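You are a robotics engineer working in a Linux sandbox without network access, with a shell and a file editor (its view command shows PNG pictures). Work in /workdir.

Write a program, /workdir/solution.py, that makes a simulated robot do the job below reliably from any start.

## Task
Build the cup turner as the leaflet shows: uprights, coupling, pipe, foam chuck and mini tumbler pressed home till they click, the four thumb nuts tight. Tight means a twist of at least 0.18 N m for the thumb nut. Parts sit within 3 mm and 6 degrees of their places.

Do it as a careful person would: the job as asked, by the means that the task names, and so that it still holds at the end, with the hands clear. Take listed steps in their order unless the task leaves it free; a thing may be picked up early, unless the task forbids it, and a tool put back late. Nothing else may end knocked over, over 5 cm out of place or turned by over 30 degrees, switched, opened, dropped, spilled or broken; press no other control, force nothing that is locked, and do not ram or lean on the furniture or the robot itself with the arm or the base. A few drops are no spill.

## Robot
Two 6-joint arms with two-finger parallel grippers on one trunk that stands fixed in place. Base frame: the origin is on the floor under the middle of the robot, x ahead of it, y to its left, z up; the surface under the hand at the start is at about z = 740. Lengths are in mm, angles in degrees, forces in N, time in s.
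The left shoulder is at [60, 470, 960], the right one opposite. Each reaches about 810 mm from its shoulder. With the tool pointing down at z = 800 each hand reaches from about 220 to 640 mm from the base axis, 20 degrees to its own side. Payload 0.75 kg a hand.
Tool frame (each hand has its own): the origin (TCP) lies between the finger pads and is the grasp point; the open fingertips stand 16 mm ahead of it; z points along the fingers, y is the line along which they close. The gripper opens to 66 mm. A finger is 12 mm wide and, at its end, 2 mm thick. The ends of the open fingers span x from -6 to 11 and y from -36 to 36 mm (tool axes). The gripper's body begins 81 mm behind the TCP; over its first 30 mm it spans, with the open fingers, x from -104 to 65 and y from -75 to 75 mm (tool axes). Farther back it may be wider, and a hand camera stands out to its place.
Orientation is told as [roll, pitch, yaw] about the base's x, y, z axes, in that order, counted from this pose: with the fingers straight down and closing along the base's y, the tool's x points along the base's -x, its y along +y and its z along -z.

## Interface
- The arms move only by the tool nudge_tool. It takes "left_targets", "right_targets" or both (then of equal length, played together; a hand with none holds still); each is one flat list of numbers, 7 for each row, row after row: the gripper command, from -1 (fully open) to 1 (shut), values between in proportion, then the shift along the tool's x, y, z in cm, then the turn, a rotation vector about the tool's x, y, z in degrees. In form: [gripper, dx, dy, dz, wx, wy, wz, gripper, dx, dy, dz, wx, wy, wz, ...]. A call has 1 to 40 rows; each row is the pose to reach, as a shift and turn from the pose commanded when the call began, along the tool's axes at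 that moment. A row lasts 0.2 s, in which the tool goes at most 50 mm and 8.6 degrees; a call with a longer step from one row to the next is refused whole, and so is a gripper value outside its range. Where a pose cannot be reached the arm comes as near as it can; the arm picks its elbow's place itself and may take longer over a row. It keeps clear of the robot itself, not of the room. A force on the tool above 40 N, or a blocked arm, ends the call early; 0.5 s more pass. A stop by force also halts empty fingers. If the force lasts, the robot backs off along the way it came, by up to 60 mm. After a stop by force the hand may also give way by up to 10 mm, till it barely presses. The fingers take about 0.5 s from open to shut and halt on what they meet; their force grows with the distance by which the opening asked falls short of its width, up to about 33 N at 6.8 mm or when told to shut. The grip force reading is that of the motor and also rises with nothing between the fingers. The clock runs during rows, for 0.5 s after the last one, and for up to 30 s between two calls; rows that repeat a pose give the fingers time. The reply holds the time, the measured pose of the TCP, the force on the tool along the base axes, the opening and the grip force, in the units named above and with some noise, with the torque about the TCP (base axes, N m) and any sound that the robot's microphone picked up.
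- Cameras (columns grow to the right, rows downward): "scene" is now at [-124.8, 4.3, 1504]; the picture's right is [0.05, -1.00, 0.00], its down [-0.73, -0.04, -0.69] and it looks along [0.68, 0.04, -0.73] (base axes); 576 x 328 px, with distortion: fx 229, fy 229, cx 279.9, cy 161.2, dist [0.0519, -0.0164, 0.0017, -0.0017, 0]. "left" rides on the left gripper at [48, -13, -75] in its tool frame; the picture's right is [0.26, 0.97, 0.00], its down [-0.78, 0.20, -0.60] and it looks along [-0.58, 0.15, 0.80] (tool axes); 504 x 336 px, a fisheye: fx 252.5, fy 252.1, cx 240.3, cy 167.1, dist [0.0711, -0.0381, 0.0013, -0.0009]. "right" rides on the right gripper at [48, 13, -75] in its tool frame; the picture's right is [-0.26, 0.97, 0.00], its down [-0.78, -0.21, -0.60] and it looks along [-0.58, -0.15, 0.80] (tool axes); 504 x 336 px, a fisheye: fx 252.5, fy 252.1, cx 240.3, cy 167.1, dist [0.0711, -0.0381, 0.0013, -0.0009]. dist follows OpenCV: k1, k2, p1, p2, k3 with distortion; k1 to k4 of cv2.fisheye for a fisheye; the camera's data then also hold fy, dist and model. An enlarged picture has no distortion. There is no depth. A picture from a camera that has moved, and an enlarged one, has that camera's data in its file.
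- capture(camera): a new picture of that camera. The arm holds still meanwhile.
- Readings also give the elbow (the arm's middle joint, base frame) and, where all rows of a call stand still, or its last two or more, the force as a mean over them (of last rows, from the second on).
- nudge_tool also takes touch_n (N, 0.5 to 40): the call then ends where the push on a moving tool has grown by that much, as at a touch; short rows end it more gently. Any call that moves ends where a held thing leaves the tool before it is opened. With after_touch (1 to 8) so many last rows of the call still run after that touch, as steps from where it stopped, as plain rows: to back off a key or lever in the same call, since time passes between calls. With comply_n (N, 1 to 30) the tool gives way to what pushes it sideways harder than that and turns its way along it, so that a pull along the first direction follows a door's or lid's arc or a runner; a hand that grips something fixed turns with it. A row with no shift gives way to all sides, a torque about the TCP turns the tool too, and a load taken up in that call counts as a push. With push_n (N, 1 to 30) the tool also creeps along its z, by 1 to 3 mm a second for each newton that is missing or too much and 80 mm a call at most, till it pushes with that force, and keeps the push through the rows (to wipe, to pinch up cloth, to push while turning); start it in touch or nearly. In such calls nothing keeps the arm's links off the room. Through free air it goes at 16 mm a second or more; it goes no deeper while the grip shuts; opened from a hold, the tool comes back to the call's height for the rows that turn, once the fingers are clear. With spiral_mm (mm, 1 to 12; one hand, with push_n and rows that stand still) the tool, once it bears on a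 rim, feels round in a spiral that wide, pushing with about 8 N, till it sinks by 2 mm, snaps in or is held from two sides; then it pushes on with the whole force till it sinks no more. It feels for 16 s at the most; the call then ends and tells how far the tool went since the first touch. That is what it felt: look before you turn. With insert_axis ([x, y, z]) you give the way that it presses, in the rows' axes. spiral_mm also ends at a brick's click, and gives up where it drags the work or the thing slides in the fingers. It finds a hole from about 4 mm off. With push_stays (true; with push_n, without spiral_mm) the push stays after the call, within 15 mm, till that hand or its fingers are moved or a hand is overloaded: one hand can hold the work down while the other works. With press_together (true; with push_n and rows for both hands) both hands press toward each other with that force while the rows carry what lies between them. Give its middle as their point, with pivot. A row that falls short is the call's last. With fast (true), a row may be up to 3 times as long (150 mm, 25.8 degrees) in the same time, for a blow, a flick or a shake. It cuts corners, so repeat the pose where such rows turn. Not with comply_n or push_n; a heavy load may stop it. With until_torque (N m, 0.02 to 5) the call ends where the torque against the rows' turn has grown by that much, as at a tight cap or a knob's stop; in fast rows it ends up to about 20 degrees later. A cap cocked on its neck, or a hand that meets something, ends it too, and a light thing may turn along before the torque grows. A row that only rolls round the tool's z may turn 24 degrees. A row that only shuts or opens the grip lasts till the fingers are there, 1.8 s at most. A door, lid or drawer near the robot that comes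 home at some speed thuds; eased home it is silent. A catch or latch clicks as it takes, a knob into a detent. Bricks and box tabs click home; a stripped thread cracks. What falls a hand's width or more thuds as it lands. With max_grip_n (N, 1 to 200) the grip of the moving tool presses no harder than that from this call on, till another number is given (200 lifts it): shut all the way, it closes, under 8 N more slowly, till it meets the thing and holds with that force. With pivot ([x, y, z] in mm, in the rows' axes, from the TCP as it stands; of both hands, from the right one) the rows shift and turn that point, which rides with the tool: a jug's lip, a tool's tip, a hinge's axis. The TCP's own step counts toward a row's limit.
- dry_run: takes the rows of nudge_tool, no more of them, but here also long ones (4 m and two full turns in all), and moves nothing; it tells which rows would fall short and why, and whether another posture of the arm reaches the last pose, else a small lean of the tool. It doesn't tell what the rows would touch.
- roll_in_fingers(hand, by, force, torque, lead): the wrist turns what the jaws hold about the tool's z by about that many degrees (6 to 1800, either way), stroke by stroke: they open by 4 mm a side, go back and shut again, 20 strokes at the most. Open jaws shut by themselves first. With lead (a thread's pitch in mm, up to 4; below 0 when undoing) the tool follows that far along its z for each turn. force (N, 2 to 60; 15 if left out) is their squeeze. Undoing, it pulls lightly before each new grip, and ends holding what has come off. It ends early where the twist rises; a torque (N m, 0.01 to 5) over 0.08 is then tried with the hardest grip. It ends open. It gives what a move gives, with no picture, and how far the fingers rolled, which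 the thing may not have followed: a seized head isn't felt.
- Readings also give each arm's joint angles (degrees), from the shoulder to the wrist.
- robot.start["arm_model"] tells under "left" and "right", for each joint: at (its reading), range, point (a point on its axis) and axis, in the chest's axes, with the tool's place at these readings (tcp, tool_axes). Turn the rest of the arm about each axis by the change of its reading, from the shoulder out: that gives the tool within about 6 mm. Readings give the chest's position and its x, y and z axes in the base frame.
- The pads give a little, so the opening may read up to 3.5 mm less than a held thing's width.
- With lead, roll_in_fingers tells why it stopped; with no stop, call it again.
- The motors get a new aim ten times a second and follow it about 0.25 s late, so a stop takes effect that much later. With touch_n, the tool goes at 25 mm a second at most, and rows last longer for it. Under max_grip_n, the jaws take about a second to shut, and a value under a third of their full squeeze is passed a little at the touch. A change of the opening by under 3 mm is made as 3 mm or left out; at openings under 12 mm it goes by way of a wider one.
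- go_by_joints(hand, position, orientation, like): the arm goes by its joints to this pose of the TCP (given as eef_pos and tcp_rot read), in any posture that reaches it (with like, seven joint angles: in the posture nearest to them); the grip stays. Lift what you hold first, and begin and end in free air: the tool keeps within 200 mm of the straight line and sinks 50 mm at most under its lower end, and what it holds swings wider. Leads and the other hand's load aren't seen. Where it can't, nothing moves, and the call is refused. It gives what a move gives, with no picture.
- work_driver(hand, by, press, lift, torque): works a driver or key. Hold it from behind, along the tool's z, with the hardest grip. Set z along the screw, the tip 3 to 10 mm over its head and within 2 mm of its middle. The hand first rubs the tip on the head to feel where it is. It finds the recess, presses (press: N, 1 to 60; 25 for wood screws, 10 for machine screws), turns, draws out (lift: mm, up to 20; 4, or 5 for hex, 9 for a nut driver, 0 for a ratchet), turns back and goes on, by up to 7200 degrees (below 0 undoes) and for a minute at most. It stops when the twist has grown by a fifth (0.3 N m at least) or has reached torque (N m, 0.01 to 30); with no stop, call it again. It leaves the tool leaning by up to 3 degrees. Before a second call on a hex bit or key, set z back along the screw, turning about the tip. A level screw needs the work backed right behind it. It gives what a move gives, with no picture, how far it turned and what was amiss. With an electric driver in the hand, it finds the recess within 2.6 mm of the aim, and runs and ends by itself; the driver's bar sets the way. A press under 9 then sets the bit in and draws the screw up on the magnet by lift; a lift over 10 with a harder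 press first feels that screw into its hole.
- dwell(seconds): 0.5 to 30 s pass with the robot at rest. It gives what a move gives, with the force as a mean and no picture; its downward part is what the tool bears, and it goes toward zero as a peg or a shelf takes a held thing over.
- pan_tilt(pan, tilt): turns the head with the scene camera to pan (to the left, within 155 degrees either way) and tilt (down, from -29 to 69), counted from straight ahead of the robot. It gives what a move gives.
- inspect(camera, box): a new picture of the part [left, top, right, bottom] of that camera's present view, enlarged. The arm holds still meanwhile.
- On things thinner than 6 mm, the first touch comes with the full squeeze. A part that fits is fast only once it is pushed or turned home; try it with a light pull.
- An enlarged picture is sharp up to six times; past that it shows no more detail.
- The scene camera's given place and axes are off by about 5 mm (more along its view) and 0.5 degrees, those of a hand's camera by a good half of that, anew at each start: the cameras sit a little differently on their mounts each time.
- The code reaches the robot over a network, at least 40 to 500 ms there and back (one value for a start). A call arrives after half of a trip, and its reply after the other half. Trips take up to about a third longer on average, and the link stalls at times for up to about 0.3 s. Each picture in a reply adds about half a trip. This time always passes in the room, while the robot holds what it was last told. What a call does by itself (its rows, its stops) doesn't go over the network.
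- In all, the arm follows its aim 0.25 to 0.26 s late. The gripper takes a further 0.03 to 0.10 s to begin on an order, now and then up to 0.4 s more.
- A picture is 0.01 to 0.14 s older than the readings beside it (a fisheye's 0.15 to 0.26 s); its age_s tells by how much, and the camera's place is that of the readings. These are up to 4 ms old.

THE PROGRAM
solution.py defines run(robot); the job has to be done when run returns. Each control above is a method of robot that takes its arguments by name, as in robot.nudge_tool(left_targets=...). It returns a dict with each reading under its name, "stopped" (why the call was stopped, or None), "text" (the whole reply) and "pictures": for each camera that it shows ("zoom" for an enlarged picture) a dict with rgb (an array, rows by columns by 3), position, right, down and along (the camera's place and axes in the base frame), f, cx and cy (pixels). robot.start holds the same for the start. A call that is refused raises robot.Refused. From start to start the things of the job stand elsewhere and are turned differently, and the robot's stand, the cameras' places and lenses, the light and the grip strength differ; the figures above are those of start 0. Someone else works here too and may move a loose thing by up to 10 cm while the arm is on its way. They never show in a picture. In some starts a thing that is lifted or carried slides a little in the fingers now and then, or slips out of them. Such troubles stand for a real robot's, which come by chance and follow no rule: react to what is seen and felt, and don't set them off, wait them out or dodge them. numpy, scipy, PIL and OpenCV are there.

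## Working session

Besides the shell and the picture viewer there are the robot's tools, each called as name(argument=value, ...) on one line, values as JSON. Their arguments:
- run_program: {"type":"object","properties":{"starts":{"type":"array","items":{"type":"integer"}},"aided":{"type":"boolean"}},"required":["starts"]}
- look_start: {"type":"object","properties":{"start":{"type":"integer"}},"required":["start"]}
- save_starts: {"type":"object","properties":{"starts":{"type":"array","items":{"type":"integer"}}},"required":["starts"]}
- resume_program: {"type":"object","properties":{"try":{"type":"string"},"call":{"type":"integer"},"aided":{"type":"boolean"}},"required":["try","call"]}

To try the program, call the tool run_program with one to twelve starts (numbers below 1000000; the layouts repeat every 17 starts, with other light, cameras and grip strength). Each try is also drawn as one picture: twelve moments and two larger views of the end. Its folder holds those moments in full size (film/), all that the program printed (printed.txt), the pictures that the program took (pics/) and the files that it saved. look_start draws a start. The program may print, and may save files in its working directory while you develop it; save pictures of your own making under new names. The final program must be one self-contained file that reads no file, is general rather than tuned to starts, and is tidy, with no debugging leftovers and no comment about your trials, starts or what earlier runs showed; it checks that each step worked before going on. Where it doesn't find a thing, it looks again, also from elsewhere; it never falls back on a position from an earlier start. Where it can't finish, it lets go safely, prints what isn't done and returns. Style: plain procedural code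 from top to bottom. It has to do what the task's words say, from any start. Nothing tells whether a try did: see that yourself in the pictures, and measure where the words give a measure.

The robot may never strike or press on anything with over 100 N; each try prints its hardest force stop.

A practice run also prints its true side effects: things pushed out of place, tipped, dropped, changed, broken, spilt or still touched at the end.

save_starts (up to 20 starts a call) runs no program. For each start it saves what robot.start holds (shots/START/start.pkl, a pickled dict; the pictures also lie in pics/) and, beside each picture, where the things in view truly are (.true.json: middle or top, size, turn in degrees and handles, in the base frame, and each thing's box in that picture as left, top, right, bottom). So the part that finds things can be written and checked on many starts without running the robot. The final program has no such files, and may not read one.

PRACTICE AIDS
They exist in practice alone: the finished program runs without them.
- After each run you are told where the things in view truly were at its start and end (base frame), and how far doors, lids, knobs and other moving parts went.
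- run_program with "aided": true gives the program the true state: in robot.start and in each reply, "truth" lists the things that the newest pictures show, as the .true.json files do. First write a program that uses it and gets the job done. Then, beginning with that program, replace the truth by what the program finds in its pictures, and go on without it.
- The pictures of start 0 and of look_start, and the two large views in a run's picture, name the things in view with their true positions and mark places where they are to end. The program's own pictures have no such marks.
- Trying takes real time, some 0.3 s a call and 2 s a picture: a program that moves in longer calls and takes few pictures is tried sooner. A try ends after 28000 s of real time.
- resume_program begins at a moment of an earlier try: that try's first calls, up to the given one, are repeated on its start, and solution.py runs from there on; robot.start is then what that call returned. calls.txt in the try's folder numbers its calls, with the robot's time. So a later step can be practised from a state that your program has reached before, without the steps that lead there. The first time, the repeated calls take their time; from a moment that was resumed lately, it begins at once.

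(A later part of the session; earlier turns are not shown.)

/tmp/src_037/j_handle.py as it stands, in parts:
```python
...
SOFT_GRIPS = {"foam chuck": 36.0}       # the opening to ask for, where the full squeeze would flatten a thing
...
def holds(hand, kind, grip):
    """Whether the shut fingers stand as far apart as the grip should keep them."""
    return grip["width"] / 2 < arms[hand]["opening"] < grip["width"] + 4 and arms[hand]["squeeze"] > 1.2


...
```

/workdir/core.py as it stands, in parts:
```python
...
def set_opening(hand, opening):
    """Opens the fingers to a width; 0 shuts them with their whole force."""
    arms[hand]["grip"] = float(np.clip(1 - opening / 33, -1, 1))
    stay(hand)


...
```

```bash
cd /workdir; cat src/l_fit.py src/m_run.py
```

```text
# ---------------------------------------------------------------- fitting parts

AXIS_Z = BASE_TOP + AXIS_HEIGHT
DOWNWARD, ENDWISE = -Z, -X
HOLDING_DOWN, TIGHT = 20.0, 0.33
BRACING_SPOTS = {"left": [(MOTOR_X, 0, AXIS_Z + 36), (-151, 52, BASE_TOP), (-151, -52, BASE_TOP)],
                 "right": [(x, s * 52, BASE_TOP) for x in (90, 120, 152) for s in SIDES]}


def seat_pose(seat):
    return the("base")["pose"] @ seat["place"]


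def seat_way(seat):
    return the("base")["pose"][:3, :3] @ seat["way"]


def seated(thing, seat):
    """Of the poses in which a thing sits in its seat, the one nearest to its own."""
    options = seat_pose(seat) @ symmetries(seat["kind"])
    best = options[norm(to_vector(options @ inverse(thing["pose"]))[:, 3:]).argmin()]
    if SYMMETRY.get(seat["kind"], 1) > 2:
        return pose(aligning(thing["pose"][:3, 2], best[:3, 2])[:3, :3] @ thing["pose"][:3, :3], best[:3, 3])
    return best


def way_out_of(seat):
    return -(seat["depth"] + 2.5 - seat["short"]) * seat_way(seat) + 14 * Z


def entered(thing, seat):
    """Whether a thing is past the mouth of its seat."""
    miss, way = step_between(thing["pose"], seated(thing, seat), np.zeros(3)), seat_way(seat)
    return -8 < miss[:3] @ way < seat["depth"] - 1 and norm(np.cross(miss[:3], way)) < 4 and norm(miss[3:]) < 10


def clicks_owed():
    """How many of the push fits on the base have not clicked, or have popped out since."""
    return sum(part["seat"]["click"] for part in mounted()) - world["clicks"] + world["pops"]


def look_at_seat(hand, seat):
    """Tells how the held thing stands to its seat, and whether it was seen. For long things the scene camera helps."""
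    points = np.r_[held_outline(hand), around(seat_pose(seat)[:3, 3] - seat["depth"] * seat_way(seat), 50)]
    views = [snap(hand, points)]
    put(the("base"), fit_base(views[0]))
    if MODELS[seat["kind"]]["radius"] > 50:
        view = snap("scene", np.r_[points, outline_of(MODELS["base"], the("base")["pose"], 0)])
        views.append(dict(view, camera=the("base")["pose"] @ inverse(fit_base(view)) @ view["camera"]))
    return fit_held(hand, views)


def back_out(hand, seat, goal):
    """Draws the held thing clear of its seat. A nut is turned back first, in case its thread has caught."""
    if seat["kind"] == "thumb nut":
        roll(hand, -min(50, arms[hand]["read"][5] + 162), 0)
    glide(hand, shift(-(seat["depth"] + 6 + seat["beside"]) * seat_way(seat)) @ goal, 40)


def line_up(hand, seat):
    """Brings the held thing to the mouth of its seat; gives the tool's pose at the seat and the tool's point that leads."""
    thing = arms[hand]["held"]
    inside, taken = entered(thing, seat), thing["in hand"]
    for attempt in range(4):
        check_hold(hand)
        if not look_at_seat(hand, seat) and not inside and "doubted" not in thing:
            thing.update(doubted=True, grip=dict(thing["grip"], firm=False))
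            raise Setback(f"the {thing['kind']} is not seen in the fingers")
        way, askew = seat_way(seat), turn(the("base")["pose"][:3, 1], -seat["lean"], seat_pose(seat)[:3, 3])
        goal = askew @ seated(thing, seat) @ inverse(thing["in hand"])
        mouth, lead = shift(-(seat["depth"] + 2.5) * way) @ goal, apply(inverse(goal), seat_pose(seat)[:3, 3])
        miss = step_between(tool_pose(hand), mouth, lead)
        if has_slid(thing, taken) and np.isinf(tool_costs(hand, goal[None], [present_grip(thing)], way_out_of(seat), standing_things())[0]):
            raise Setback(f"the {thing['kind']} has slid in the fingers")
        if inside or norm(np.cross(miss[:3], way)) < 1.5 * seat["play"] and abs(miss[:3] @ way) < 3 and norm(miss[3:]) < 2:
            break
        if seat["beside"] and miss[:3] @ way > 2.5:
            if attempt:
                back_out(hand, seat, goal)
            glide(hand, shift(seat["beside"] * the("base")["pose"][:3, 0]) @ mouth, 40)
        elif norm(miss[:2]) > 5 or norm(miss[3:]) > 5:
            glide(hand, shift(8 * Z) @ mouth, 60)
        settle(hand, mouth, lead, way, seat["play"], 1.8)
    return goal, lead


def push_through(hand, path, lead, force, helper):
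    """Goes through rows of joint angles while the leading point pushes with a force. A helping hand pushes back."""
    aims = aims_for(hand, path)[0] + strain(hand, lead, force)
    aims = {hand: np.vstack([aims, aims[-1]])}
    if helper and force.any():
        aims[helper] = [push_aim(helper, TIP, -0.7 * force - HOLDING_DOWN * Z)]
    send(aims)


def work_in(hand, seat, goal, lead, helper):
    """Goes along the seat's way in short steps till the part is down or clicks. Where it is held up, it pushes harder,
    and at the mouth it feels round. Gives the distance left."""
    way, force, stuck, held = seat_way(seat), 0, False, arms[hand]["held"]
    end, most = (-8, 28) if seat["click"] else (seat["short"], 8)
    left = step_between(tool_pose(hand), goal, lead)[:3] @ way
    while left > end and force <= most and -arms[hand]["force"] @ way < 33 and clicks_owed() > -bool(held):
        stride = 2.5 if stuck else 10 if 13 < left < seat["depth"] - 5 and force <= 4 else 5
        target = shift(-max(left - stride, min(end - 3, left - 2)) * way) @ goal
        push_through(hand, paced(hand, straight_line(hand, tool_pose(hand), target), 30), lead, force * way, helper)
        before, left = left, step_between(tool_pose(hand), goal, lead)[:3] @ way
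        stuck = before - left < 0.3 * stride
        force += 4 * stuck
        if stuck and held and left > max(seat["depth"] - 5, end) and force <= 16:
            ring = np.c_[arc((0, 0), min(1 + force / 4, 4), 0, 396, 12), np.zeros(12)] @ aligning(Z, way)[:3, :3].T
            push_through(hand, joints_for(hand, shift(np.r_[ring, [0 * way]] + (1 - left) * way) @ goal), lead, force * way, helper)
            left = step_between(tool_pose(hand), goal, lead)[:3] @ way
    send({hand: [resting_aim(hand, joints(hand))] * 2 for hand in (hand, helper or hand)})
    return left


def regrip(hand, height):
    """Opens the fingers, turns them back by whole flats of the nut and brings them to their height again."""
    roll(hand, -60 * ((arms[hand]["read"][5] + 165) // 60), 41)
    for _ in range(3):
        rise = height - tool_pose(hand)[2, 3]
        if abs(rise) > 2.5:
            glide(hand, shift(rise * Z) @ tool_pose(hand), 30)


def tighten(hand):
    """Turns the nut on in short steps for as long as it resists; tells whether the wrist came to bear enough twist."""
    for step in range(9):
        roll(hand, np.clip(100 * (TIGHT + arms[hand]["twist"]), 4, 10), 0, 4)
        twist = -arms[hand]["twist"]
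        if twist > TIGHT or step > 2 and twist < 0.12:
            break
    return twist > 0.85 * TIGHT


def screw_on(hand, height):
    """Runs the gripped nut down in strokes of the wrist. Where it resists, it is gripped anew and tightened."""
    arm = arms[hand]
    down = roll(hand, min(20, 160 - arm["read"][5]), 0, 6, until_torque=0.1)
    for _ in range(16):
        if arm["opening"] < 20:
            raise Setback("the fingers have lost the thumb nut")
        if down or arm["read"][5] > 100:
            regrip(hand, height)
        if down and tighten(hand):
            return
        down = roll(hand, 150 - arm["read"][5], 0, until_torque=0.1)
    raise Setback("the thumb nut does not get tight")


def poise(hand, spots, way, beside):
    """Brings shut fingers before one of some spots of the build, the first if it can, clear of the other arm in some postures.
    Gives the tool's pose with its tip on the spot."""
    tools = shift(apply(the("base")["pose"], spots))[:, None] @ leaning_tools() @ shift(-TIP)
    costs = (np.minimum(np.arange(len(spots)), 1)[:, None] + (angle_between(tools[..., :3, 2], -Z) / 30) ** 2 + 4 * np.abs(tools[..., 2, 1])).ravel()
    tools = tools.reshape(-1, 4, 4)
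    q = joints_for(hand, shift(-7 * way) @ tools)
    k = np.flatnonzero(np.minimum(joint_room(q), joint_room(joints_for(hand, shift(-12 * way) @ tools @ shift(0, 0, -STANDOFF)))) > 4)
    room = np.min([(arm_gaps(hand, q[k], 0, standing_things(), None, 25, posture) / np.r_[LEEWAY, [8] * 7]).min(1, initial=3)
                   for posture in beside], 0) if len(k) else [0]
    if max(room) < 0.9:
        raise OutOfReach(f"the {hand} hand finds no place to press on")
    tool = tools[k[np.argmin(costs[k] + np.abs(q[k] - joints(hand)).max(1) / 200 + 6 / np.maximum(room, 1e-3))]]
    arms[hand]["gripped"] = 0
    set_opening(hand, 1.5)
    travel(hand, shift(-12 * way) @ tool @ shift(0, 0, -STANDOFF))
    glide(hand, shift(-12 * way) @ tool, 60)
    return tool


def hold_down(hand, beside):
    glide(hand, shift(-2 * Z) @ poise(hand, BRACING_SPOTS[hand], -Z, beside), 30, False)
    for share in (0.4, 1):
        send({hand: [push_aim(hand, TIP, -share * HOLDING_DOWN * Z)] * 2})


def nearer_hand(point):
    return min(HANDS, key=lambda hand: norm((point - SHOULDERS[hand])[:2]))


def press_home(seat):
    """Presses with the fingertips on what stands out farthest over a push fit."""
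    way, spots = seat_way(seat), []
    for aside in (0 * Y, 31 * Y, -31 * Y) if seat["way"] is DOWNWARD else (0 * Z, 9 * Z):
        line = seat["place"][:3, 3] + aside - np.outer(np.arange(260, 0, -0.5), seat["way"])
        spots.append(line[np.argmax(gaps(apply(the("base")["pose"], line), 0, mounted(), 2, False) < 0)])
    hand = nearer_hand(apply(the("base")["pose"], spots[0]))
    helper = other(hand) if seat["way"] is ENDWISE else None
    make_room(hand)
    tool = poise(hand, spots, way, [joints(other(hand))])
    if helper:
        hold_down(helper, [joints(hand), joints_for(hand, tool)])
    work_in(hand, dict(seat, depth=0), shift(min(seat["depth"] / 3, 12) * way) @ tool, TIP, helper)
    glide(hand, shift(-12 * way) @ tool, 50)
    withdraw(hand)
    if helper:
        withdraw(helper)


def attach(thing, T):
    thing["on base"] = inverse(the("base")["pose"]) @ T
    put(the("base"), the("base")["pose"])


def fit_part(thing, seat):
    """Brings a thing into its seat and lets go; a nut is screwed tight first."""
    hand, tool = bring(thing, {"pose": shift(-seat["short"] * seat_way(seat)) @ seat_pose(seat), "way out": way_out_of(seat)})
    before = shift(way_out_of(seat)) @ tool
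    if not entered(thing, seat):
        travel(hand, before)
    helper = other(hand) if seat["way"] is ENDWISE else None
    if helper:
        hold_down(helper, joints_for(hand, np.array([tool, before])))
    goal, lead = line_up(hand, seat)
    left = work_in(hand, seat, goal, lead, helper)
    check_hold(hand)
    clicked = clicks_owed() < 0
    if not clicked and left > max(seat["short"] + 5, 0.4 * seat["depth"]):
        thing["failed"].append(goal)
        back_out(hand, seat, goal)
        raise Setback(f"the {thing['kind']} did not go in")
    arms[hand]["held"] = None
    thing.update(seat=seat, slack=thing["kind"] == "thumb nut")
    attach(thing, shift(-max(left, 3) * seat_way(seat) * (seat["click"] and not clicked)) @ seated(thing, seat))
    if thing["slack"]:
        screw_on(hand, seat_pose(seat)[2, 3] + 8 + FINGER_TIP)
        thing["slack"] = False
    let_go(hand)
    if helper:
        withdraw(helper)


def look_in_seat(thing, seat):
    """Fits a thing that was let go in its seat: from where the hand is and, if it isn't seen there, from two more sides."""
    model, way, sights, best = MODELS[thing["kind"]], seat_way(seat), [], dict(NO_FIT, pose=thing["pose"])
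    hand = min(HANDS, key=lambda hand: norm(tool_pose(hand)[:3, 3] - middle_of(thing)))
    for again in range(3):
        if again or norm(tool_pose(hand)[:3, 3] - middle_of(thing)) > model["radius"] + 90:
            hand = nearer_hand(middle_of(thing))
            make_room(hand)
            T, q = viewpoints(hand, middle_of(thing), 170 + model["radius"], 25)
            along = (T @ arms[hand]["mount"])[:, :3, 2]
            novelty = np.min([np.minimum(angle_between(along, sight), 40) for sight in [way, *sights]], 0)
            travel(hand, T[np.argmax(novelty - np.abs(q - joints(hand)).max(1) / 10)])
        view = snap(hand, outline_of(model, thing["pose"], 40))
        sights.append(view["camera"][:3, 2])
        put(the("base"), fit_base(view))
        doubt = doubt_of((0.7, 0.7, 2.5), (2, 2, 20 if thing["kind"] == "thumb nut" else 2), aligning(Z, way))
        fit = fit_near([aimed_at(view, thing)], model, seated(thing, seat), doubt)
        miss = step_between(seated(fit, seat), fit["pose"], model["middle"])
        if fit["score"] > 0.27 and miss[:3] @ way > -2.6 and norm(np.cross(miss[:3], way)) < 2.6 and norm(miss[3:]) < 5:
            return dict(fit, pose=shift(-(miss[:3] @ way) * way) @ fit["pose"], sits=True)
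        best = max(best, fit, key=merit)
    return dict(best, sits=False)


def spare(seat):
    """The part for a seat: the one that is there or in a hand already, else the one that has given the least trouble."""
    parts = [thing for thing in world["things"] if thing["kind"] == seat["kind"] and thing.get("seat", seat) is seat]
    return min(parts, key=lambda part: ("seat" not in part, not holder_of(part), part["lost"], len(part["misses"]) + part["cornered"]))


def mount(seat):
    """Fits the part of a seat and checks it. If it is not home, it is left to be taken again."""
    thing = spare(seat)
    for needed in (thing, the("base")):
        if needed["lost"]:
            raise Setback(f"the {needed['kind']} was not found")
    if "on base" not in thing:
        fit_part(thing, seat)
    for push_fit in [seat] * seat["click"] + [part["seat"] for part in mounted() if part["seat"]["click"]][:3]:
        if clicks_owed() > 0:
            press_home(push_fit)
    if seat["click"] and clicks_owed() <= 0:
        attach(thing, seated(thing, seat))
        return
    fit = look_in_seat(thing, seat)
    if fit["sits"] and not seat["click"] and not thing["slack"]:
        attach(thing, fit["pose"])
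        return
    del thing["on base"]
    threaded = thing["kind"] == "thumb nut" and entered(fit, seat)
    thing.update({"pose": fit["pose"], "doubt": doubt_of(2, 2), "way out": -(seat["depth"] + 6) * seat_way(seat) * (not threaded)})
    raise Setback(f"the {thing['kind']} is not home") if fit["score"] > 0.27 else missed(thing)


# ---------------------------------------------------------------- the job

def new_seat(kind, place, depth, way=DOWNWARD, click=False, play=0.7, short=0.8, lean=0.0, beside=0.0):
    """Where a part goes on the base. It goes in along a way for some depth, with some play, and is let go a little short.
    A lean holds its far end up meanwhile. What may catch on its way down comes down beside the mouth."""
    return dict(kind=kind, place=place, depth=depth, way=way, click=click, play=play, short=short, lean=lean, beside=beside, shunned=[])


def clamped(x, clamp, height, stud):
    """The seats of a clamp, its washers and its nuts."""
    return ([new_seat(clamp, shift(x, 0, AXIS_Z), stud)]
            + [new_seat("washer", shift(x, s * STUD_Y, AXIS_Z + height), stud - height, short=4) for s in SIDES]
            + [new_seat("thumb nut", shift(x, s * STUD_Y, AXIS_Z + height + 3), stud - height - 3, short=6, beside=8) for s in SIDES])


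SEATS = [
    *[new_seat("cord peg", shift(PEG_X, s * PEG_Y, 6.7), BASE_TOP - 6.7) for s in SIDES],
    new_seat("drip pan", shift(PAN_X, 0, BASE_TOP), 4, play=1),
    new_seat("motor upright", shift(MOTOR_X, 0, BASE_TOP), TENON, click=True),
    new_seat("pipe upright", shift(PIPE_X, 0, BASE_TOP), TENON, click=True),
    new_seat("motor", shift(MOTOR_X - 11, 0, AXIS_Z) @ LYING, 25),
    *clamped(MOTOR_X, "motor clamp", 36, 53),
    new_seat("coupling", shift(-107, 0, AXIS_Z - 0.7) @ LYING, 13, ENDWISE, True),
    new_seat("pipe", shift(-87, 0, AXIS_Z - 0.7) @ LYING, 13, ENDWISE, True, lean=2),
    *clamped(PIPE_X, "pipe clamp", 22, 39),
    new_seat("foam chuck", shift(68.5, 0, AXIS_Z) @ LYING, 30, ENDWISE, True, 1),
    new_seat("tumbler", shift(35.5, 0, AXIS_Z) @ LYING, 77, ENDWISE, True, 1),
]


def survey():
    world["things"].clear()
    survey_table()
    calibrate()
    survey_parts()


def draw_back(hand):
    """Takes the strain off an arm. Unless it has a part in its fingers, it lets go and leaves what it is close to."""
    arm = arms[hand]
    stay(hand, relaxed=True)
    if arm["held"] and arm["held"]["kind"] != "base":
        with contextlib.suppress(Lost):
            check_hold(hand)
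            return
    if arm["held"] or arm["opening"] > max(33 * (1 - arm["grip"]) + 1.5, 4):
        let_go(hand)
    elif arm_gaps(hand, joints(hand)[None], arm["opening"], standing_things()).min() < 8:
        glide(hand, tool_pose(hand) @ shift(0, 0, -25), 60)


def regroup():
    """After a setback: frees the hands and looks for what is lost."""
    for hand in HANDS:
        with contextlib.suppress(Setback):
            draw_back(hand)
    if any(thing["lost"] for thing in world["things"]) or not any(arm["held"] for arm in arms.values()):
        for hand in HANDS:
            park(hand)
    if any(thing["lost"] for thing in world["things"]) and len(world["table shade"]) > 2:
        for kind in TRAYS:
            check_tray(the(kind))
        find_lost()


def persist(step, *arguments, tries=8):
    for attempt in range(tries):
        try:
            if attempt:
                regroup()
            return step(*arguments)
        except Setback as setback:
            print(f"Setback: {setback}.")
    raise Setback(f"it failed {tries} times")


def next_step(seats):
    """Fills the first of the seats. A place of the base from which that proves out of reach is shunned from then on."""
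    thing = spare(seats[0])
    if "seat" not in thing and (seats[0]["shunned"] or not holder_of(thing)):
        move_base(seats)
    try:
        mount(seats[0])
    except OutOfReach:
        seats[0]["shunned"].append(the("base")["pose"][:2, 3])
        raise


def run(robot):
    undone = list(SEATS)
    try:
        wake(robot)
        persist(survey, tries=3)
        while undone:
            persist(next_step, undone)
            undone.pop(0)
    except (Setback, robot.Refused) as reason:
        print(f"Giving up, as {reason}.")
    for step, hand in itertools.product((draw_back, put_away, park), HANDS):
        with contextlib.suppress(Setback, robot.Refused):
            step(hand)
    if undone or clicks_owed() > 0:
        print("Not done:", ", ".join(seat["kind"] for seat in undone) or "a push fit has not clicked")
    else:
        print("The cup turner is built.")
```

```bash
cd /workdir; cat src/a_head.py src/e_arms.py
```

```text
"""Builds the cup turner in the order of its leaflet.

Lengths are in mm and angles in degrees. A pose is a 4 x 4 matrix; most helpers also take stacks of poses.
Every part has a solid model, whose edges are fitted to enlarged pictures to tell where the part is.
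"""
import contextlib
import itertools

import cv2
import numpy as np
from scipy.spatial import ConvexHull
from scipy.spatial.transform import Rotation

X, Y, Z = np.eye(3)
HANDS = ("left", "right")

world = {}      # the robot, the table, the cameras' data and the list of things
arms = {}       # for each hand: its calibration, its last command and reading, and what it holds


class Setback(Exception):
    """A step did not go as planned."""


class OutOfReach(Setback):
    """No hand can do what is needed from where things stand."""


class Lost(Setback):
    """A thing is not where it was thought to be; raising this marks it as lost."""

    def __init__(self, message, thing):
        super().__init__(message)
        thing["lost"] = True


# ---------------------------------------------------------------- poses

def norm(v):
    return np.linalg.norm(v, axis=-1)


def unit(v):
    return v / (norm(v)[..., None] + 1e-12)


def pose(rotation=np.eye(3), position=(0, 0, 0)):
    T = np.zeros(np.broadcast_shapes(np.shape(rotation)[:-2], np.shape(position)[:-1]) + (4, 4))
    T[..., :3, :3], T[..., :3, 3], T[..., 3, 3] = rotation, position, 1
    return T


def shift(*offset):
    return pose(position=offset[0] if len(offset) == 1 else offset)


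def spin(axis, degrees):
    """The rotation matrices for one angle or many."""
    return Rotation.from_rotvec(np.multiply.outer(degrees, unit(np.asarray(axis, float))), degrees=True).as_matrix()


def turn(axis, degrees, centre=(0, 0, 0)):
    R = spin(axis, degrees)
    return pose(R, centre - R @ centre)


def inverse(T):
    return np.linalg.inv(T)


def apply(T, points):
    points = np.asarray(points, float)
    if points.ndim == 1:
        return T[..., :3, :3] @ points + T[..., :3, 3]
    return points @ np.swapaxes(T[..., :3, :3], -1, -2) + T[..., None, :3, 3]


def from_vector(v):
    """The pose of a shift v[:3] and a rotation vector v[3:]."""
    return pose(Rotation.from_rotvec(v[..., 3:], degrees=True).as_matrix(), v[..., :3])


def to_vector(T):
    return np.concatenate([T[..., :3, 3], Rotation.from_matrix(T[..., :3, :3]).as_rotvec(degrees=True)], -1)


def moved(T, pivot, step):
    """Pose T after a shift step[:3] and a turn step[3:] about the pivot."""
    return shift(pivot) @ from_vector(step) @ shift(-pivot) @ T


def step_between(A, B, point):
    """The step that takes pose A to pose B, counted at a point of the moving frame."""
    return np.r_[apply(B, point) - apply(A, point), to_vector(B @ inverse(A))[3:]]


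def angle_between(a, b):
    return np.degrees(np.arccos(np.clip((unit(a) * unit(b)).sum(-1), -1, 1)))


def aligning(a, b, centre=(0, 0, 0)):
    """The shortest turn about centre that takes direction a to direction b."""
    axis = np.cross(a, b)
    return turn(axis if norm(axis) > 1e-6 else np.cross(a, Y if abs(a[1]) < 0.9 else X), angle_between(a, b), centre)


def heading(T):
    return np.degrees(np.arctan2(T[..., 1, 0], T[..., 0, 0]))


def wrapped(degrees):
    return (degrees + 180) % 360 - 180


# ---------------------------------------------------------------- the arms

SHOULDERS = {"left": np.array([60.0, 470, 960]), "right": np.array([60.0, -470, 960])}
UPPER_ARM, FOREARM, HAND = np.array([60.0, 0, 300]), 300.0, 199.8
JOINT_LOW, JOINT_HIGH = np.array([-130, -80, 24, -140, 16, -164]), np.array([130, 63, 165, 140, 119, 164])
STIFFNESS = np.array([2.5, 6, 8, 1.4, 2, 0.27])                  # N m for a degree
JOINT_SCATTER = np.array([0.08, 0.15, 0.12, 0.1, 0.12, 0.12])
FLANGE, DOWN = spin(Y, 90), np.diag([-1.0, 1, -1])


def arm_poses(hand, q):
    """The tool's pose, the elbow and the wrist for one set of joint angles or many."""
    R = spin(Z, q[..., 0]) @ spin(Y, q[..., 1])
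    elbow = SHOULDERS[hand] + R @ UPPER_ARM
    R = R @ spin(Y, q[..., 2] - 90)
    wrist = elbow + FOREARM * R[..., 0]
    R = R @ spin(X, q[..., 3]) @ spin(Y, q[..., 4]) @ spin(X, q[..., 5]) @ FLANGE
    return pose(R, wrist + HAND * R[..., 2]), elbow, wrist


def joints_for(hand, T):
    """Joint angles for one tool pose or many; beyond reach the arm is stretched toward it."""
    x, y, z = (T[..., :3, 3] - HAND * T[..., :3, 2] - SHOULDERS[hand]).T
    out, upper = np.hypot(x, y), norm(UPPER_ARM)
    span = np.hypot(out, z)
    rise = np.arctan2(z, out) + np.arccos(np.clip((upper ** 2 + span ** 2 - FOREARM ** 2) / (2 * upper * span), -1, 1))
    waist = np.degrees(np.arctan2(y, x))
    shoulder = np.degrees(np.arctan2(UPPER_ARM[2], UPPER_ARM[0]) - rise)
    dip = np.degrees(np.arctan2(upper * np.sin(rise) - z, out - upper * np.cos(rise)))
    M = spin(Y, -dip) @ spin(Z, -waist) @ T[..., :3, :3] @ FLANGE.T
    wrist = np.degrees([np.arctan2(M[..., 1, 0], -M[..., 2, 0]), np.arccos(np.clip(M[..., 0, 0], -1, 1)),
                        np.arctan2(M[..., 0, 1], M[..., 0, 2])])
    return np.stack([waist, shoulder, dip - shoulder + 90, *wrist], -1)


def joint_room(q):
    """Degrees left to the nearest joint limit."""
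    return np.minimum(q - JOINT_LOW, JOINT_HIGH - q).min(-1)


def friction_band(hand, q):
    """A joint comes to rest in a band beside its aim: the band's middle and half its width."""
    T, elbow, wrist = arm_poses(hand, q)
    lever = 0.83 * elbow + 1.02 * wrist + 0.4 * T[..., :3, 3] - 2.25 * SHOULDERS[hand]
    load = 9.81e-3 * (lever * spin(Z, q[..., 0])[..., 0]).sum(-1)[..., None] * np.eye(6)[1]
    return [0, 0.23, 0.34, 0, 0, 0] + 0.142 * load, arms[hand]["friction"] + 0.099 * load


def read_pose(reply, hand):
    return pose(Rotation.from_euler("xyz", reply[hand + "_tcp_rot"], degrees=True).as_matrix() @ DOWN, reply[hand + "_eef_pos"])


def joints(hand):
    """The true joint angles: the readings and their calibrated offsets."""
    return arms[hand]["read"] + arms[hand]["offsets"]


def tool_pose(hand):
    return arm_poses(hand, joints(hand))[0]


def listen(reply):
    """Counts the clicks of parts that go home and the pops of parts that come out again."""
    for line in reply["text"].splitlines():
        if line.startswith("heard"):
            world["clicks"] += line.count("snap") + line.count("click")
            world["pops"] += line.count("pop")
    return reply


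def take_readings(reply):
    listen(reply)
    for hand, arm in arms.items():
        arm.update(read=joints_for(hand, read_pose(reply, hand)), opening=reply[hand + "_gripper_width"],
                   squeeze=reply[hand + "_grip_force"], twist=read_pose(reply, hand)[:3, 2] @ reply[hand + "_wrist_torque"],
                   force=np.array(reply.get(hand + "_mean force", reply[hand + "_force"])))
        if arm["held"]:
            put(arm["held"], tool_pose(hand) @ arm["held"]["in hand"])
    return reply


def resting_aim(hand, q):
    """The aim at which the joints stay at q and press on nothing."""
    return q - arms[hand]["offsets"] - friction_band(hand, q)[0]


def forget_aim(hand):
    """After the robot has moved by itself, its aim is taken to lie in the middle of the friction band."""
    arms[hand].update(aim=resting_aim(hand, joints(hand)), trust=0.0)


def send(aims):
    """Runs rows of joint aims for one hand or both. The last aim of the shorter list is held."""
    count = max(len(rows) for rows in aims.values())
    aims = {hand: np.vstack([arms[hand]["aim"], rows] + [rows[-1]] * (count - len(rows))) for hand, rows in aims.items()}
    tools = [arm_poses(hand, rows)[0] for hand, rows in aims.items()]
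    steps = np.array([to_vector(inverse(T[:-1]) @ T[1:]) for T in tools])
    splits = np.maximum(norm(steps[..., :3]) / 47, norm(steps[..., 3:]) / 8.2).max(0).astype(int) + 1
    places = np.concatenate([k + np.arange(1, n + 1) / n for k, n in enumerate(splits)])
    for chunk in np.array_split(places, np.ceil(len(places) / 40)):
        targets, ends = {}, {}
        for hand, rows in aims.items():
            q = np.array([np.interp(chunk, np.arange(count + 1), column) for column in rows.T]).T
            v = to_vector(inverse(arm_poses(hand, arms[hand]["aim"])[0]) @ arm_poses(hand, q)[0])
            targets[hand + "_targets"] = np.c_[np.full(len(q), arms[hand]["grip"]), v[:, :3] / 10, v[:, 3:]].ravel().tolist()
            ends[hand] = q[-1]
        reply = take_readings(world["robot"].nudge_tool(**targets))
        for hand in aims:
            arms[hand].update(aim=ends[hand], trust=arms[hand]["trust"] * (hand + " hand out of reach" not in reply["text"]))
        if reply["stopped"]:
            for hand in aims:
                forget_aim(hand)
            raise Setback(f"the move was stopped: {reply['stopped']}")
    return reply


def paced(hand, path, speed):
    """Rows along a path of joint angles, at up to speed mm/s and gentle at both ends."""
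    T = arm_poses(hand, path)[0]
    steps = to_vector(inverse(T[:-1]) @ T[1:])
    turns = np.maximum(norm(steps[:, 3:]), 0.7 * np.abs(np.diff(path, axis=0)).max(1))
    rows = np.r_[0, np.cumsum(np.maximum(norm(steps[:, :3]) / (0.2 * speed), turns / min(7.5, speed / 12)) + 1e-6)]
    weights = np.r_[0.5, np.ones(int(rows[-1])), 0.5] if rows[-1] > 0.5 else np.ones(1)
    return np.array([np.interp(np.cumsum(weights) / weights.sum() * rows[-1], rows, column) for column in path.T]).T


def aims_for(hand, rows):
    """Aims that lead each joint through its friction to the wanted angles."""
    steps = np.diff(np.vstack([joints(hand), rows]), axis=0)
    way = np.sign(steps) * (np.abs(steps) > 0.035 / len(rows))
    return resting_aim(hand, rows) + way * friction_band(hand, rows)[1], way[-1]


def follow(hand, path, speed, free=True):
    """Moves along a path of joint angles. In free air it learns from where the joints end."""
    arm, rows = arms[hand], paced(hand, path, speed)
    aims, way = aims_for(hand, rows)
    send({hand: np.vstack([aims, aims[-1], resting_aim(hand, rows[-1])])})
    if free:
        miss = joints(hand) - rows[-1]
        arm["aim"] = arm["aim"] + miss * (1 - 0.7 * arm["trust"])
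        arm["friction"] = np.clip(arm["friction"] - 0.12 * arm["trust"] * way * np.clip(miss, -0.3, 0.3), 0.03, 0.8)
        arm["trust"] = min(arm["trust"] + 0.5, 1)


def straight_line(hand, start, end):
    step = step_between(start, end, np.zeros(3))
    shares = np.linspace(0, 1, int(max(norm(step[:3]) / 8, norm(step[3:]) / 3)) + 2)
    return joints_for(hand, moved(start, start[:3, 3], shares[:, None] * step))


def glide(hand, target, speed=100, free=True):
    path = straight_line(hand, tool_pose(hand), target)
    if joint_room(path).min() < min(-7, joint_room(path[0]) - 1) or np.abs(np.diff(path, axis=0)).max() > 25:
        raise Setback("the arm can't go there in a straight line")
    follow(hand, path, speed, free)


def joint_rates(hand, point):
    """The step of a point of the tool for a degree of each joint, as columns."""
    T = arm_poses(hand, joints(hand) + 0.01 * np.r_[np.zeros((1, 6)), np.eye(6)])[0]
    return np.array([step_between(T[0], turned, point) for turned in T[1:]]).T / 0.01


def settle(hand, target, point, way, across=0.5, along=1.2):
    """Brings a point of the tool to its place within tolerances across and along a way.
    Every joint that moves adds an error of its own, so the last corrections use as few joints as will do."""
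    weights = np.diag([1 / across] * 3 + [1 / 1.0] * 3)
    weights[:3, :3] -= np.outer(way, way) * (1 / across - 1 / along)
    for attempt in range(9):
        miss = step_between(tool_pose(hand), target, point)
        if norm(weights @ miss) < 1 + 0.1 * attempt:
            return
        if norm(miss[:3]) > 5 or norm(miss[3:]) > 3:
            if attempt > 1:
                raise Setback("something is in the hand's way")
            glide(hand, target, 70)
            continue
        rates, choices = weights @ joint_rates(hand, point), []
        for used in list(itertools.product((0, 1), repeat=6))[1:]:
            change = np.linalg.solve((rates * used).T @ (rates * used) + np.eye(6), (rates * used).T @ weights @ miss)
            choices.append((np.hypot(norm(weights @ miss - rates @ change), np.linalg.norm(rates * used * JOINT_SCATTER)), change))
        follow(hand, joints(hand) + np.outer([0, 1], min(choices, key=lambda choice: choice[0])[1]), 60)


def strain(hand, point, force):
    """How far the joints' aims must lead for a point of the tool to push with a force."""
    return np.degrees(joint_rates(hand, point)[:3].T @ force) / 1000 / STIFFNESS


def push_aim(hand, point, force):
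    """The aim at which a point of the tool pushes with a force from where it is."""
    lead = strain(hand, point, force)
    return resting_aim(hand, joints(hand)) + lead + friction_band(hand, joints(hand))[1] * np.clip(lead / 0.2, -1, 1)


def stay(hand, relaxed=False):
    """Holds still while the fingers move or the strain is taken off. No harm can come of that, so a stop is only a delay."""
    for _ in range(3):
        with contextlib.suppress(Setback):
            send({hand: [resting_aim(hand, joints(hand)) if relaxed else arms[hand]["aim"]] * 2})
            return


def roll(hand, by, opening, step=23, **options):
    """Sets the fingers and turns the last joint alone; tells whether the turn was stopped."""
    arm = arms[hand]
    arm["grip"] = 1 - opening / 33
    rows = [(arm["grip"], 0, 0, 0, 0, 0, angle) for angle in np.linspace(0, by, int(abs(by) / step) + 2)]
    reply = take_readings(world["robot"].nudge_tool(**{hand + "_targets": np.ravel(rows).tolist()}, **options))
    arm["aim"][5] += by
    if reply["stopped"]:
        arm.update(aim=arm["read"], trust=0.0)
        stay(hand, relaxed=True)
    return bool(reply["stopped"])


def set_opening(hand, opening):
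    """Opens the fingers to a width; 0 shuts them with their whole force."""
    arms[hand]["grip"] = float(np.clip(1 - opening / 33, -1, 1))
    stay(hand)
```

```bash
cd /workdir; cat dev.py; cat tools/mk.sh; cat build.sh; nproc; free -g
```

```text
"""development helpers: logging of pictures and fits"""
import os; os.environ['OMP_NUM_THREADS']=os.environ['OPENBLAS_NUM_THREADS']='1'
import sys,time,pickle,importlib.util,shutil; sys.path[:0]=['/workdir/tools']
import numpy as np,cv2,viz
cv2.setNumThreads(1); np.set_printoptions(suppress=True,linewidth=170,precision=1)
def load():
    shutil.copy('/workdir/core.py','core_used.py')
    sp=importlib.util.spec_from_file_location('core','core_used.py'); S=importlib.util.module_from_spec(sp); sp.loader.exec_module(S); return S
LOG=open('log.txt','w',buffering=1) if '/runs/' in os.getcwd() and not os.path.exists('log.txt') else sys.stdout; T0=time.time(); st=dict(calls=0,t=0,n=0,truth={},last=None)
def log(*a): print(f"[{st['calls']} {st['t']:.0f}s]",*a,file=LOG)
class Spy:
    def __init__(s,r): s.r=r; s.start=r.start; s.Refused=r.Refused
    def __getattr__(s,n):
        def f(**k):
            t=time.time(); r=getattr(s.r,n)(**k); st['real_'+n]=st.get('real_'+n,0)+time.time()-t; st['n_'+n]=st.get('n_'+n,0)+1; st['calls']+=1; st['t']=r.get('t',st['t']) or st['t']
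            if 'truth' in r and n in('capture','inspect'): st['truth']=r['truth']
            if n not in('capture','inspect'):
                st['last']=r
                extra=[l for l in r['text'].split('\n') if l and not l.startswith(('t:','left_','right_','chest','head','left joints allow','right joints allow','stops so far'))]
                if extra or r['stopped']: log('  >>',n,r['stopped'],extra,*([(h,r[h+'_eef_pos'],r[h+'_force'],r[h+'_gripper_width']) for h in ('left','right') if h+'_targets' in k] if r['stopped'] else ()))
                if st['t']>st.get('cap',2700): raise RuntimeError('time cap')
            return r
        return f
def show(S,view,items,label):
    st['n']+=1; os.makedirs('ov',exist_ok=True)
    cv2.imwrite(f"ov/{st['n']:03d}.jpg",viz.overlay(S,view,items,1,f"{st['n']} {label}"),[1,92])
def name(S,m): return next((k for k,v in S.MODELS.items() if v is m),'group')
def pack(S,m):
    if m is S.PALM: return 'PALM'
    if 'members' in m: return [(pack(S,c),T) for c,T in m['members']]
    return next(([k] for k,v in S.MODELS.items() if v is m),None) and name(S,m) or [f is m for f in S.FINGERS].index(True)
def unpack(S,p): return S.PALM if p=='PALM' else S.group([(unpack(S,c),T) for c,T in p]) if isinstance(p,list) else S.MODELS[p] if isinstance(p,str) else S.FINGERS[p]
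def truth_of(kind):
    key={'washer':'thick washer','motor':'gear motor','coupling':'brass coupling','pipe':'turner pipe','base':'turner base','group':'turner base','tumbler':'mini tumbler'}.get(kind,kind)
    return [(t['centre'],t.get('yaw'),t.get('tilt')) for t in st['truth'] or [] if t['name']==key]
def watch(S,keep=True):
    fn,se=S.fit_near,S.search
    def dump(view,**k):
        if keep: pickle.dump(dict(pic=dict(rgb=view['raw'],f=view['f'],cx=view['centre'][0],cy=view['centre'][1]),camera=view['camera'],name=view['name'],tools={h:(S.tool_pose(h),S.arms[h]['opening']) for h in S.HANDS},**k),open(f"ov/{st['n']:03d}.pkl",'wb'))
    pr=S.prepare; S.prepare=lambda p,c:dict(pr(p,c),raw=p['rgb'])
    def fit_near(views,m,T,d):
        t0=time.process_time(); f=fn(views,m,T,d); e=S.step_between(T,f['pose'],m['middle']); nm=name(S,m)
        if nm=='group': nm=name(S,m['members'][0][0]).replace('group','fingers')+'+'
        tr=truth_of(nm); mid=S.apply(f['pose'],m['middle'])
        extra=('TRUE',min(tr,key=lambda t:S.norm(mid-t[0])),mid) if tr and 'members' not in m else ()
        for view in views:
            l=f"{nm} {view['name']} sc {f['score']:.2f} su {f['surprise']:.0f}"
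            show(S,view,[(m,f['pose'])],l+f"\n{e}"); dump(view,model=pack(S,m),T=T,doubt=d,fit=f,covers=[(pack(S,c),P,fr) for c,P,fr in view['covers']])
        log(f"  #{st['n']}",nm,'+'.join(v['name'] for v in views),f"sc {f['score']:.2f} su {f['surprise']:.0f}",e,*extra,'%.1fs'%(time.process_time()-t0)); return f
    def search(view,th,spot,reach,*fits):
        t=time.process_time(); f=se(view,th,spot,reach,*fits); m=S.model_of(th); l=f"search {th['kind']} {view['name']} sc {f['score']:.2f} su {f['surprise']:.0f} ov {f.get('overlap',0):.2f}"
        show(S,view,[(m,f['pose'])] if 'pose' in f else [],l); log(f"  #{st['n']}",l,*( (S.apply(f['pose'],m['middle']),'up',f['pose'][2,:3].round(2).tolist()) if 'pose' in f else ()),'%.1fs'%(time.process_time()-t))
        dump(view,kind=th['kind'],index=[t is th for t in S.world['things']].index(True),spot=spot,reach=reach,fit=f,world={k:v for k,v in S.world.items() if k not in('robot','lenses')},arms=S.arms); return f
    S.fit_near,S.search=fit_near,search
def replay(S,fn):
    d=pickle.load(open(fn,'rb')); d['view']=dict(S.prepare(d['pic'],d['camera']),name=d['name'])
    if 'model' in d: d['model']=unpack(S,d['model']); d['view']['covers']=[(unpack(S,c),P,fr) for c,P,fr in d['covers']]
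    return d
def save(S,tag):
    w={k:v for k,v in S.world.items() if k!='robot'}; pickle.dump((w,S.arms,st['calls']),open(f'state_{tag}.pkl','wb')); log('SAVED',tag,'real %.0f cpu %.0f'%(time.time()-T0,time.process_time()),{k:round(v) for k,v in st.items() if k[:5]=='real_' or k[:2]=='n_'})
def restore(S,robot,fn):
    w,a,st['calls']=pickle.load(open(fn,'rb')); S.world.update(w,robot=robot); S.arms.update(a)
def use(S,g): g.update({k:v for k,v in vars(S).items() if not k.startswith('__')})
def note(S,h,tag,*a):
    A=S.arms[h]; r=st['last']; log(tag,'tcp',S.tool_pose(h)[:3,3],'F',A['force'],'M',np.round(r[h+'_wrist_torque'],2).tolist(),'w',A['opening'],'g',A['squeeze'],*a)
def trace(S):
    pl,se,tr=S.plan,S.settle,S.travel
    def plan(th,seat):
        t=time.process_time(); r=pl(th,seat); h,g,p,T=r
        log('PLAN',th['kind'],h,'w',g['width'],'firm' if g['firm'] else '','seat' if p is seat else 'air' if 'divide' in p else 'stop' if 'cost' in p else 'here','tcp',T[:3,3],'z',T[:3,2].round(2).tolist(),'x',T[:3,0].round(2).tolist(),'%.1fs'%(time.process_time()-t)); return r
    def settle(h,T,p,*a):
        n=st['calls']; se(h,T,p,*a); log('  settle',st['calls']-n,S.step_between(T,S.tool_pose(h),p))
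    S.plan,S.settle=plan,settle
    def wrap(n,after):
        f=getattr(S,n)
        def g(*a,**k):
            r=f(*a,**k); after(r,*a); return r
        setattr(S,n,g)
    wrap('set_opening',lambda r,h,w:w==0 and note(S,h,'  shut'))
    wrap('work_in',lambda r,h,*a:note(S,h,'  work_in left %.1f'%r))
    def pushed(r,h,path,lead,force,hp):
        log('  push n%d f%.0f'%(len(path),S.norm(force)),'miss',S.step_between(S.arm_poses(h,path[-1])[0],S.tool_pose(h),lead),'tcp',S.tool_pose(h)[:3,3],'F',S.arms[h]['force'],*(('help',S.tool_pose(hp)[:3,3],S.arms[hp]['force']) if hp else ()))
    wrap('push_through',pushed)
    wrap('roll',lambda r,h,by,w,*a:w==0 and log('  roll %.0f'%by,r,'j5 %.1f dq %.1f twist %.2f w %.1f'%(S.arms[h]['read'][5],(S.arms[h]['read']-S.arms[h]['aim'])[5],S.arms[h]['twist'],S.arms[h]['opening']),S.tool_pose(h)[:3,3]))
    wrap('regrip',lambda r,h,z:log('  regrip z %.1f want %.1f'%(S.tool_pose(h)[2,3],z)))
    wrap('back_out',lambda r,h,*a:note(S,h,'  back_out'))
    wrap('fit_held',lambda r,h,v:log('  held seen',r,S.to_vector(S.arms[h]['held']['in hand']@S.arms[h]['held']['grip']['tool'])))
    wrap('hold_down',lambda r,h,*a:note(S,h,'  hold_down'))
    wrap('look_in_seat',lambda r,th,seat:log('  look_in_seat',r['sits'],'%.2f'%r['score'],S.to_vector(S.inverse(S.seated(th,seat))@r['pose'])))
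    wrap('press_home',lambda r,seat:log('  press_home',seat['kind'],'owed',S.clicks_owed()))
    wrap('set_aside',lambda r,p:log('  set_aside',p['kind'],S.middle_of(p)))
    wrap('calibrate',lambda r:log('calibrated',{h:S.arms[h]['offsets'].round(1).tolist() for h in S.HANDS},'table %.1f front %.0f'%(S.world['table'],S.world['front'])))
    wrap('survey_parts',lambda r:log('surveyed',*['\n     %s %s up %s%s'%(t['kind'],S.middle_of(t).round(),t['pose'][2,:3].round(1),' LOST'*bool(t['lost'])) for t in S.world['things'] if t['pose'] is not None]))
    S.print=lambda *a:(log('PRINT',*a),print(f"[{st['calls']} {st['t']:.0f}s]",*a))
    wrap('station',lambda r,*a:log('station',r[:3,3],'base',S.the('base')['pose'][:3,3],round(S.heading(S.the('base')['pose']))))

def drive(S,robot,first=0,last=20,skip=True,state=None):
    """the program's run(), with saved states; a seat that fails is skipped"""
    import traceback
    try:
        if state: restore(S,robot,state); relink(S)
        else: S.wake(robot); S.persist(S.survey,tries=2); save(S,0)
        for k in range(first,last):
            log('=== SEAT',k,S.SEATS[k]['kind'])
            try: S.persist(S.next_step,S.SEATS[k:],tries=4)
            except S.Setback as e:
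                S.print('FAILED seat',k,S.SEATS[k]['kind'],e)
                if not skip or k in (3,4,5,11,12): break
                for step in (S.draw_back,S.put_away):
                    for h in S.HANDS:
                        with S.contextlib.suppress(S.Setback): step(h)
            save(S,k+1)
        for step in (S.draw_back,S.put_away,S.park):
            for h in S.HANDS: step(h)
    except Exception: S.print(traceback.format_exc())
    print('END',st['calls'],st['t'],'owed',S.clicks_owed(),'real %.0f cpu %.0f'%(time.time()-T0,time.process_time()))
def relink(S):
    for t in S.world['things']:
        if 'seat' in t: t['seat']=next(s for s in S.SEATS if s['kind']==t['seat']['kind'] and np.allclose(s['place'],t['seat']['place'],atol=3))
#!/bin/sh
# mk.sh 'args of drive' : writes a dev solution.py
cd /workdir; ./build.sh; cat > solution.py <<F
import sys; sys.path.insert(0,'/workdir'); import dev
def run(robot):
    S=dev.load(); dev.watch(S); dev.trace(S); dev.drive(S,dev.Spy(robot),$1)
F
#!/bin/sh
cd /workdir; cat src/[a-z]_*.py > core.py
2
               total        used        free      shared  buff/cache   available
Mem:               3           0           3           0           0           3
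Swap:              0           0           0
```

```bash
cd /workdir; python3 - <<'E'
import sys; sys.path.insert(0,'/tmp'); from ed import *
sub('src/j_handle.py','''    """Whether the shut fingers stand as far apart as the grip should keep them."""
    return grip["width"] / 2 < arms[hand]["opening"] < grip["width"] + 4 and arms[hand]["squeeze"] > 1.2
''','''    """Whether the shut fingers stand as far apart as the grip should keep them. On a soft thing they first close till they feel it."""
    arm = arms[hand]
    while kind in SOFT_GRIPS and arm["squeeze"] < 2 and arm["grip"] < 0.1:
        set_opening(hand, 33 * (1 - arm["grip"]) - 3.2)
    return grip["width"] / 2 < arm["opening"] < grip["width"] + 4 and arm["squeeze"] > 1.2
''')
E
rm -rf /tmp/src_043; cp -r src /tmp/src_043; tools/mk.sh 'last=20'; cat solution.py; grep -n "foam" src/i_grips.py; df -h /workdir | tail -1; du -sh runs
```

```text
import sys; sys.path.insert(0,'/workdir'); import dev
def run(robot):
    S=dev.load(); dev.watch(S); dev.trace(S); dev.drive(S,dev.Spy(robot),last=20)
56:    "foam chuck": rod_grips(22, [22], 7) + rod_grips(22, [20], 5, 180, firm=False),
/dev/vda        252G   19G   63G  23% /
18G	runs
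```

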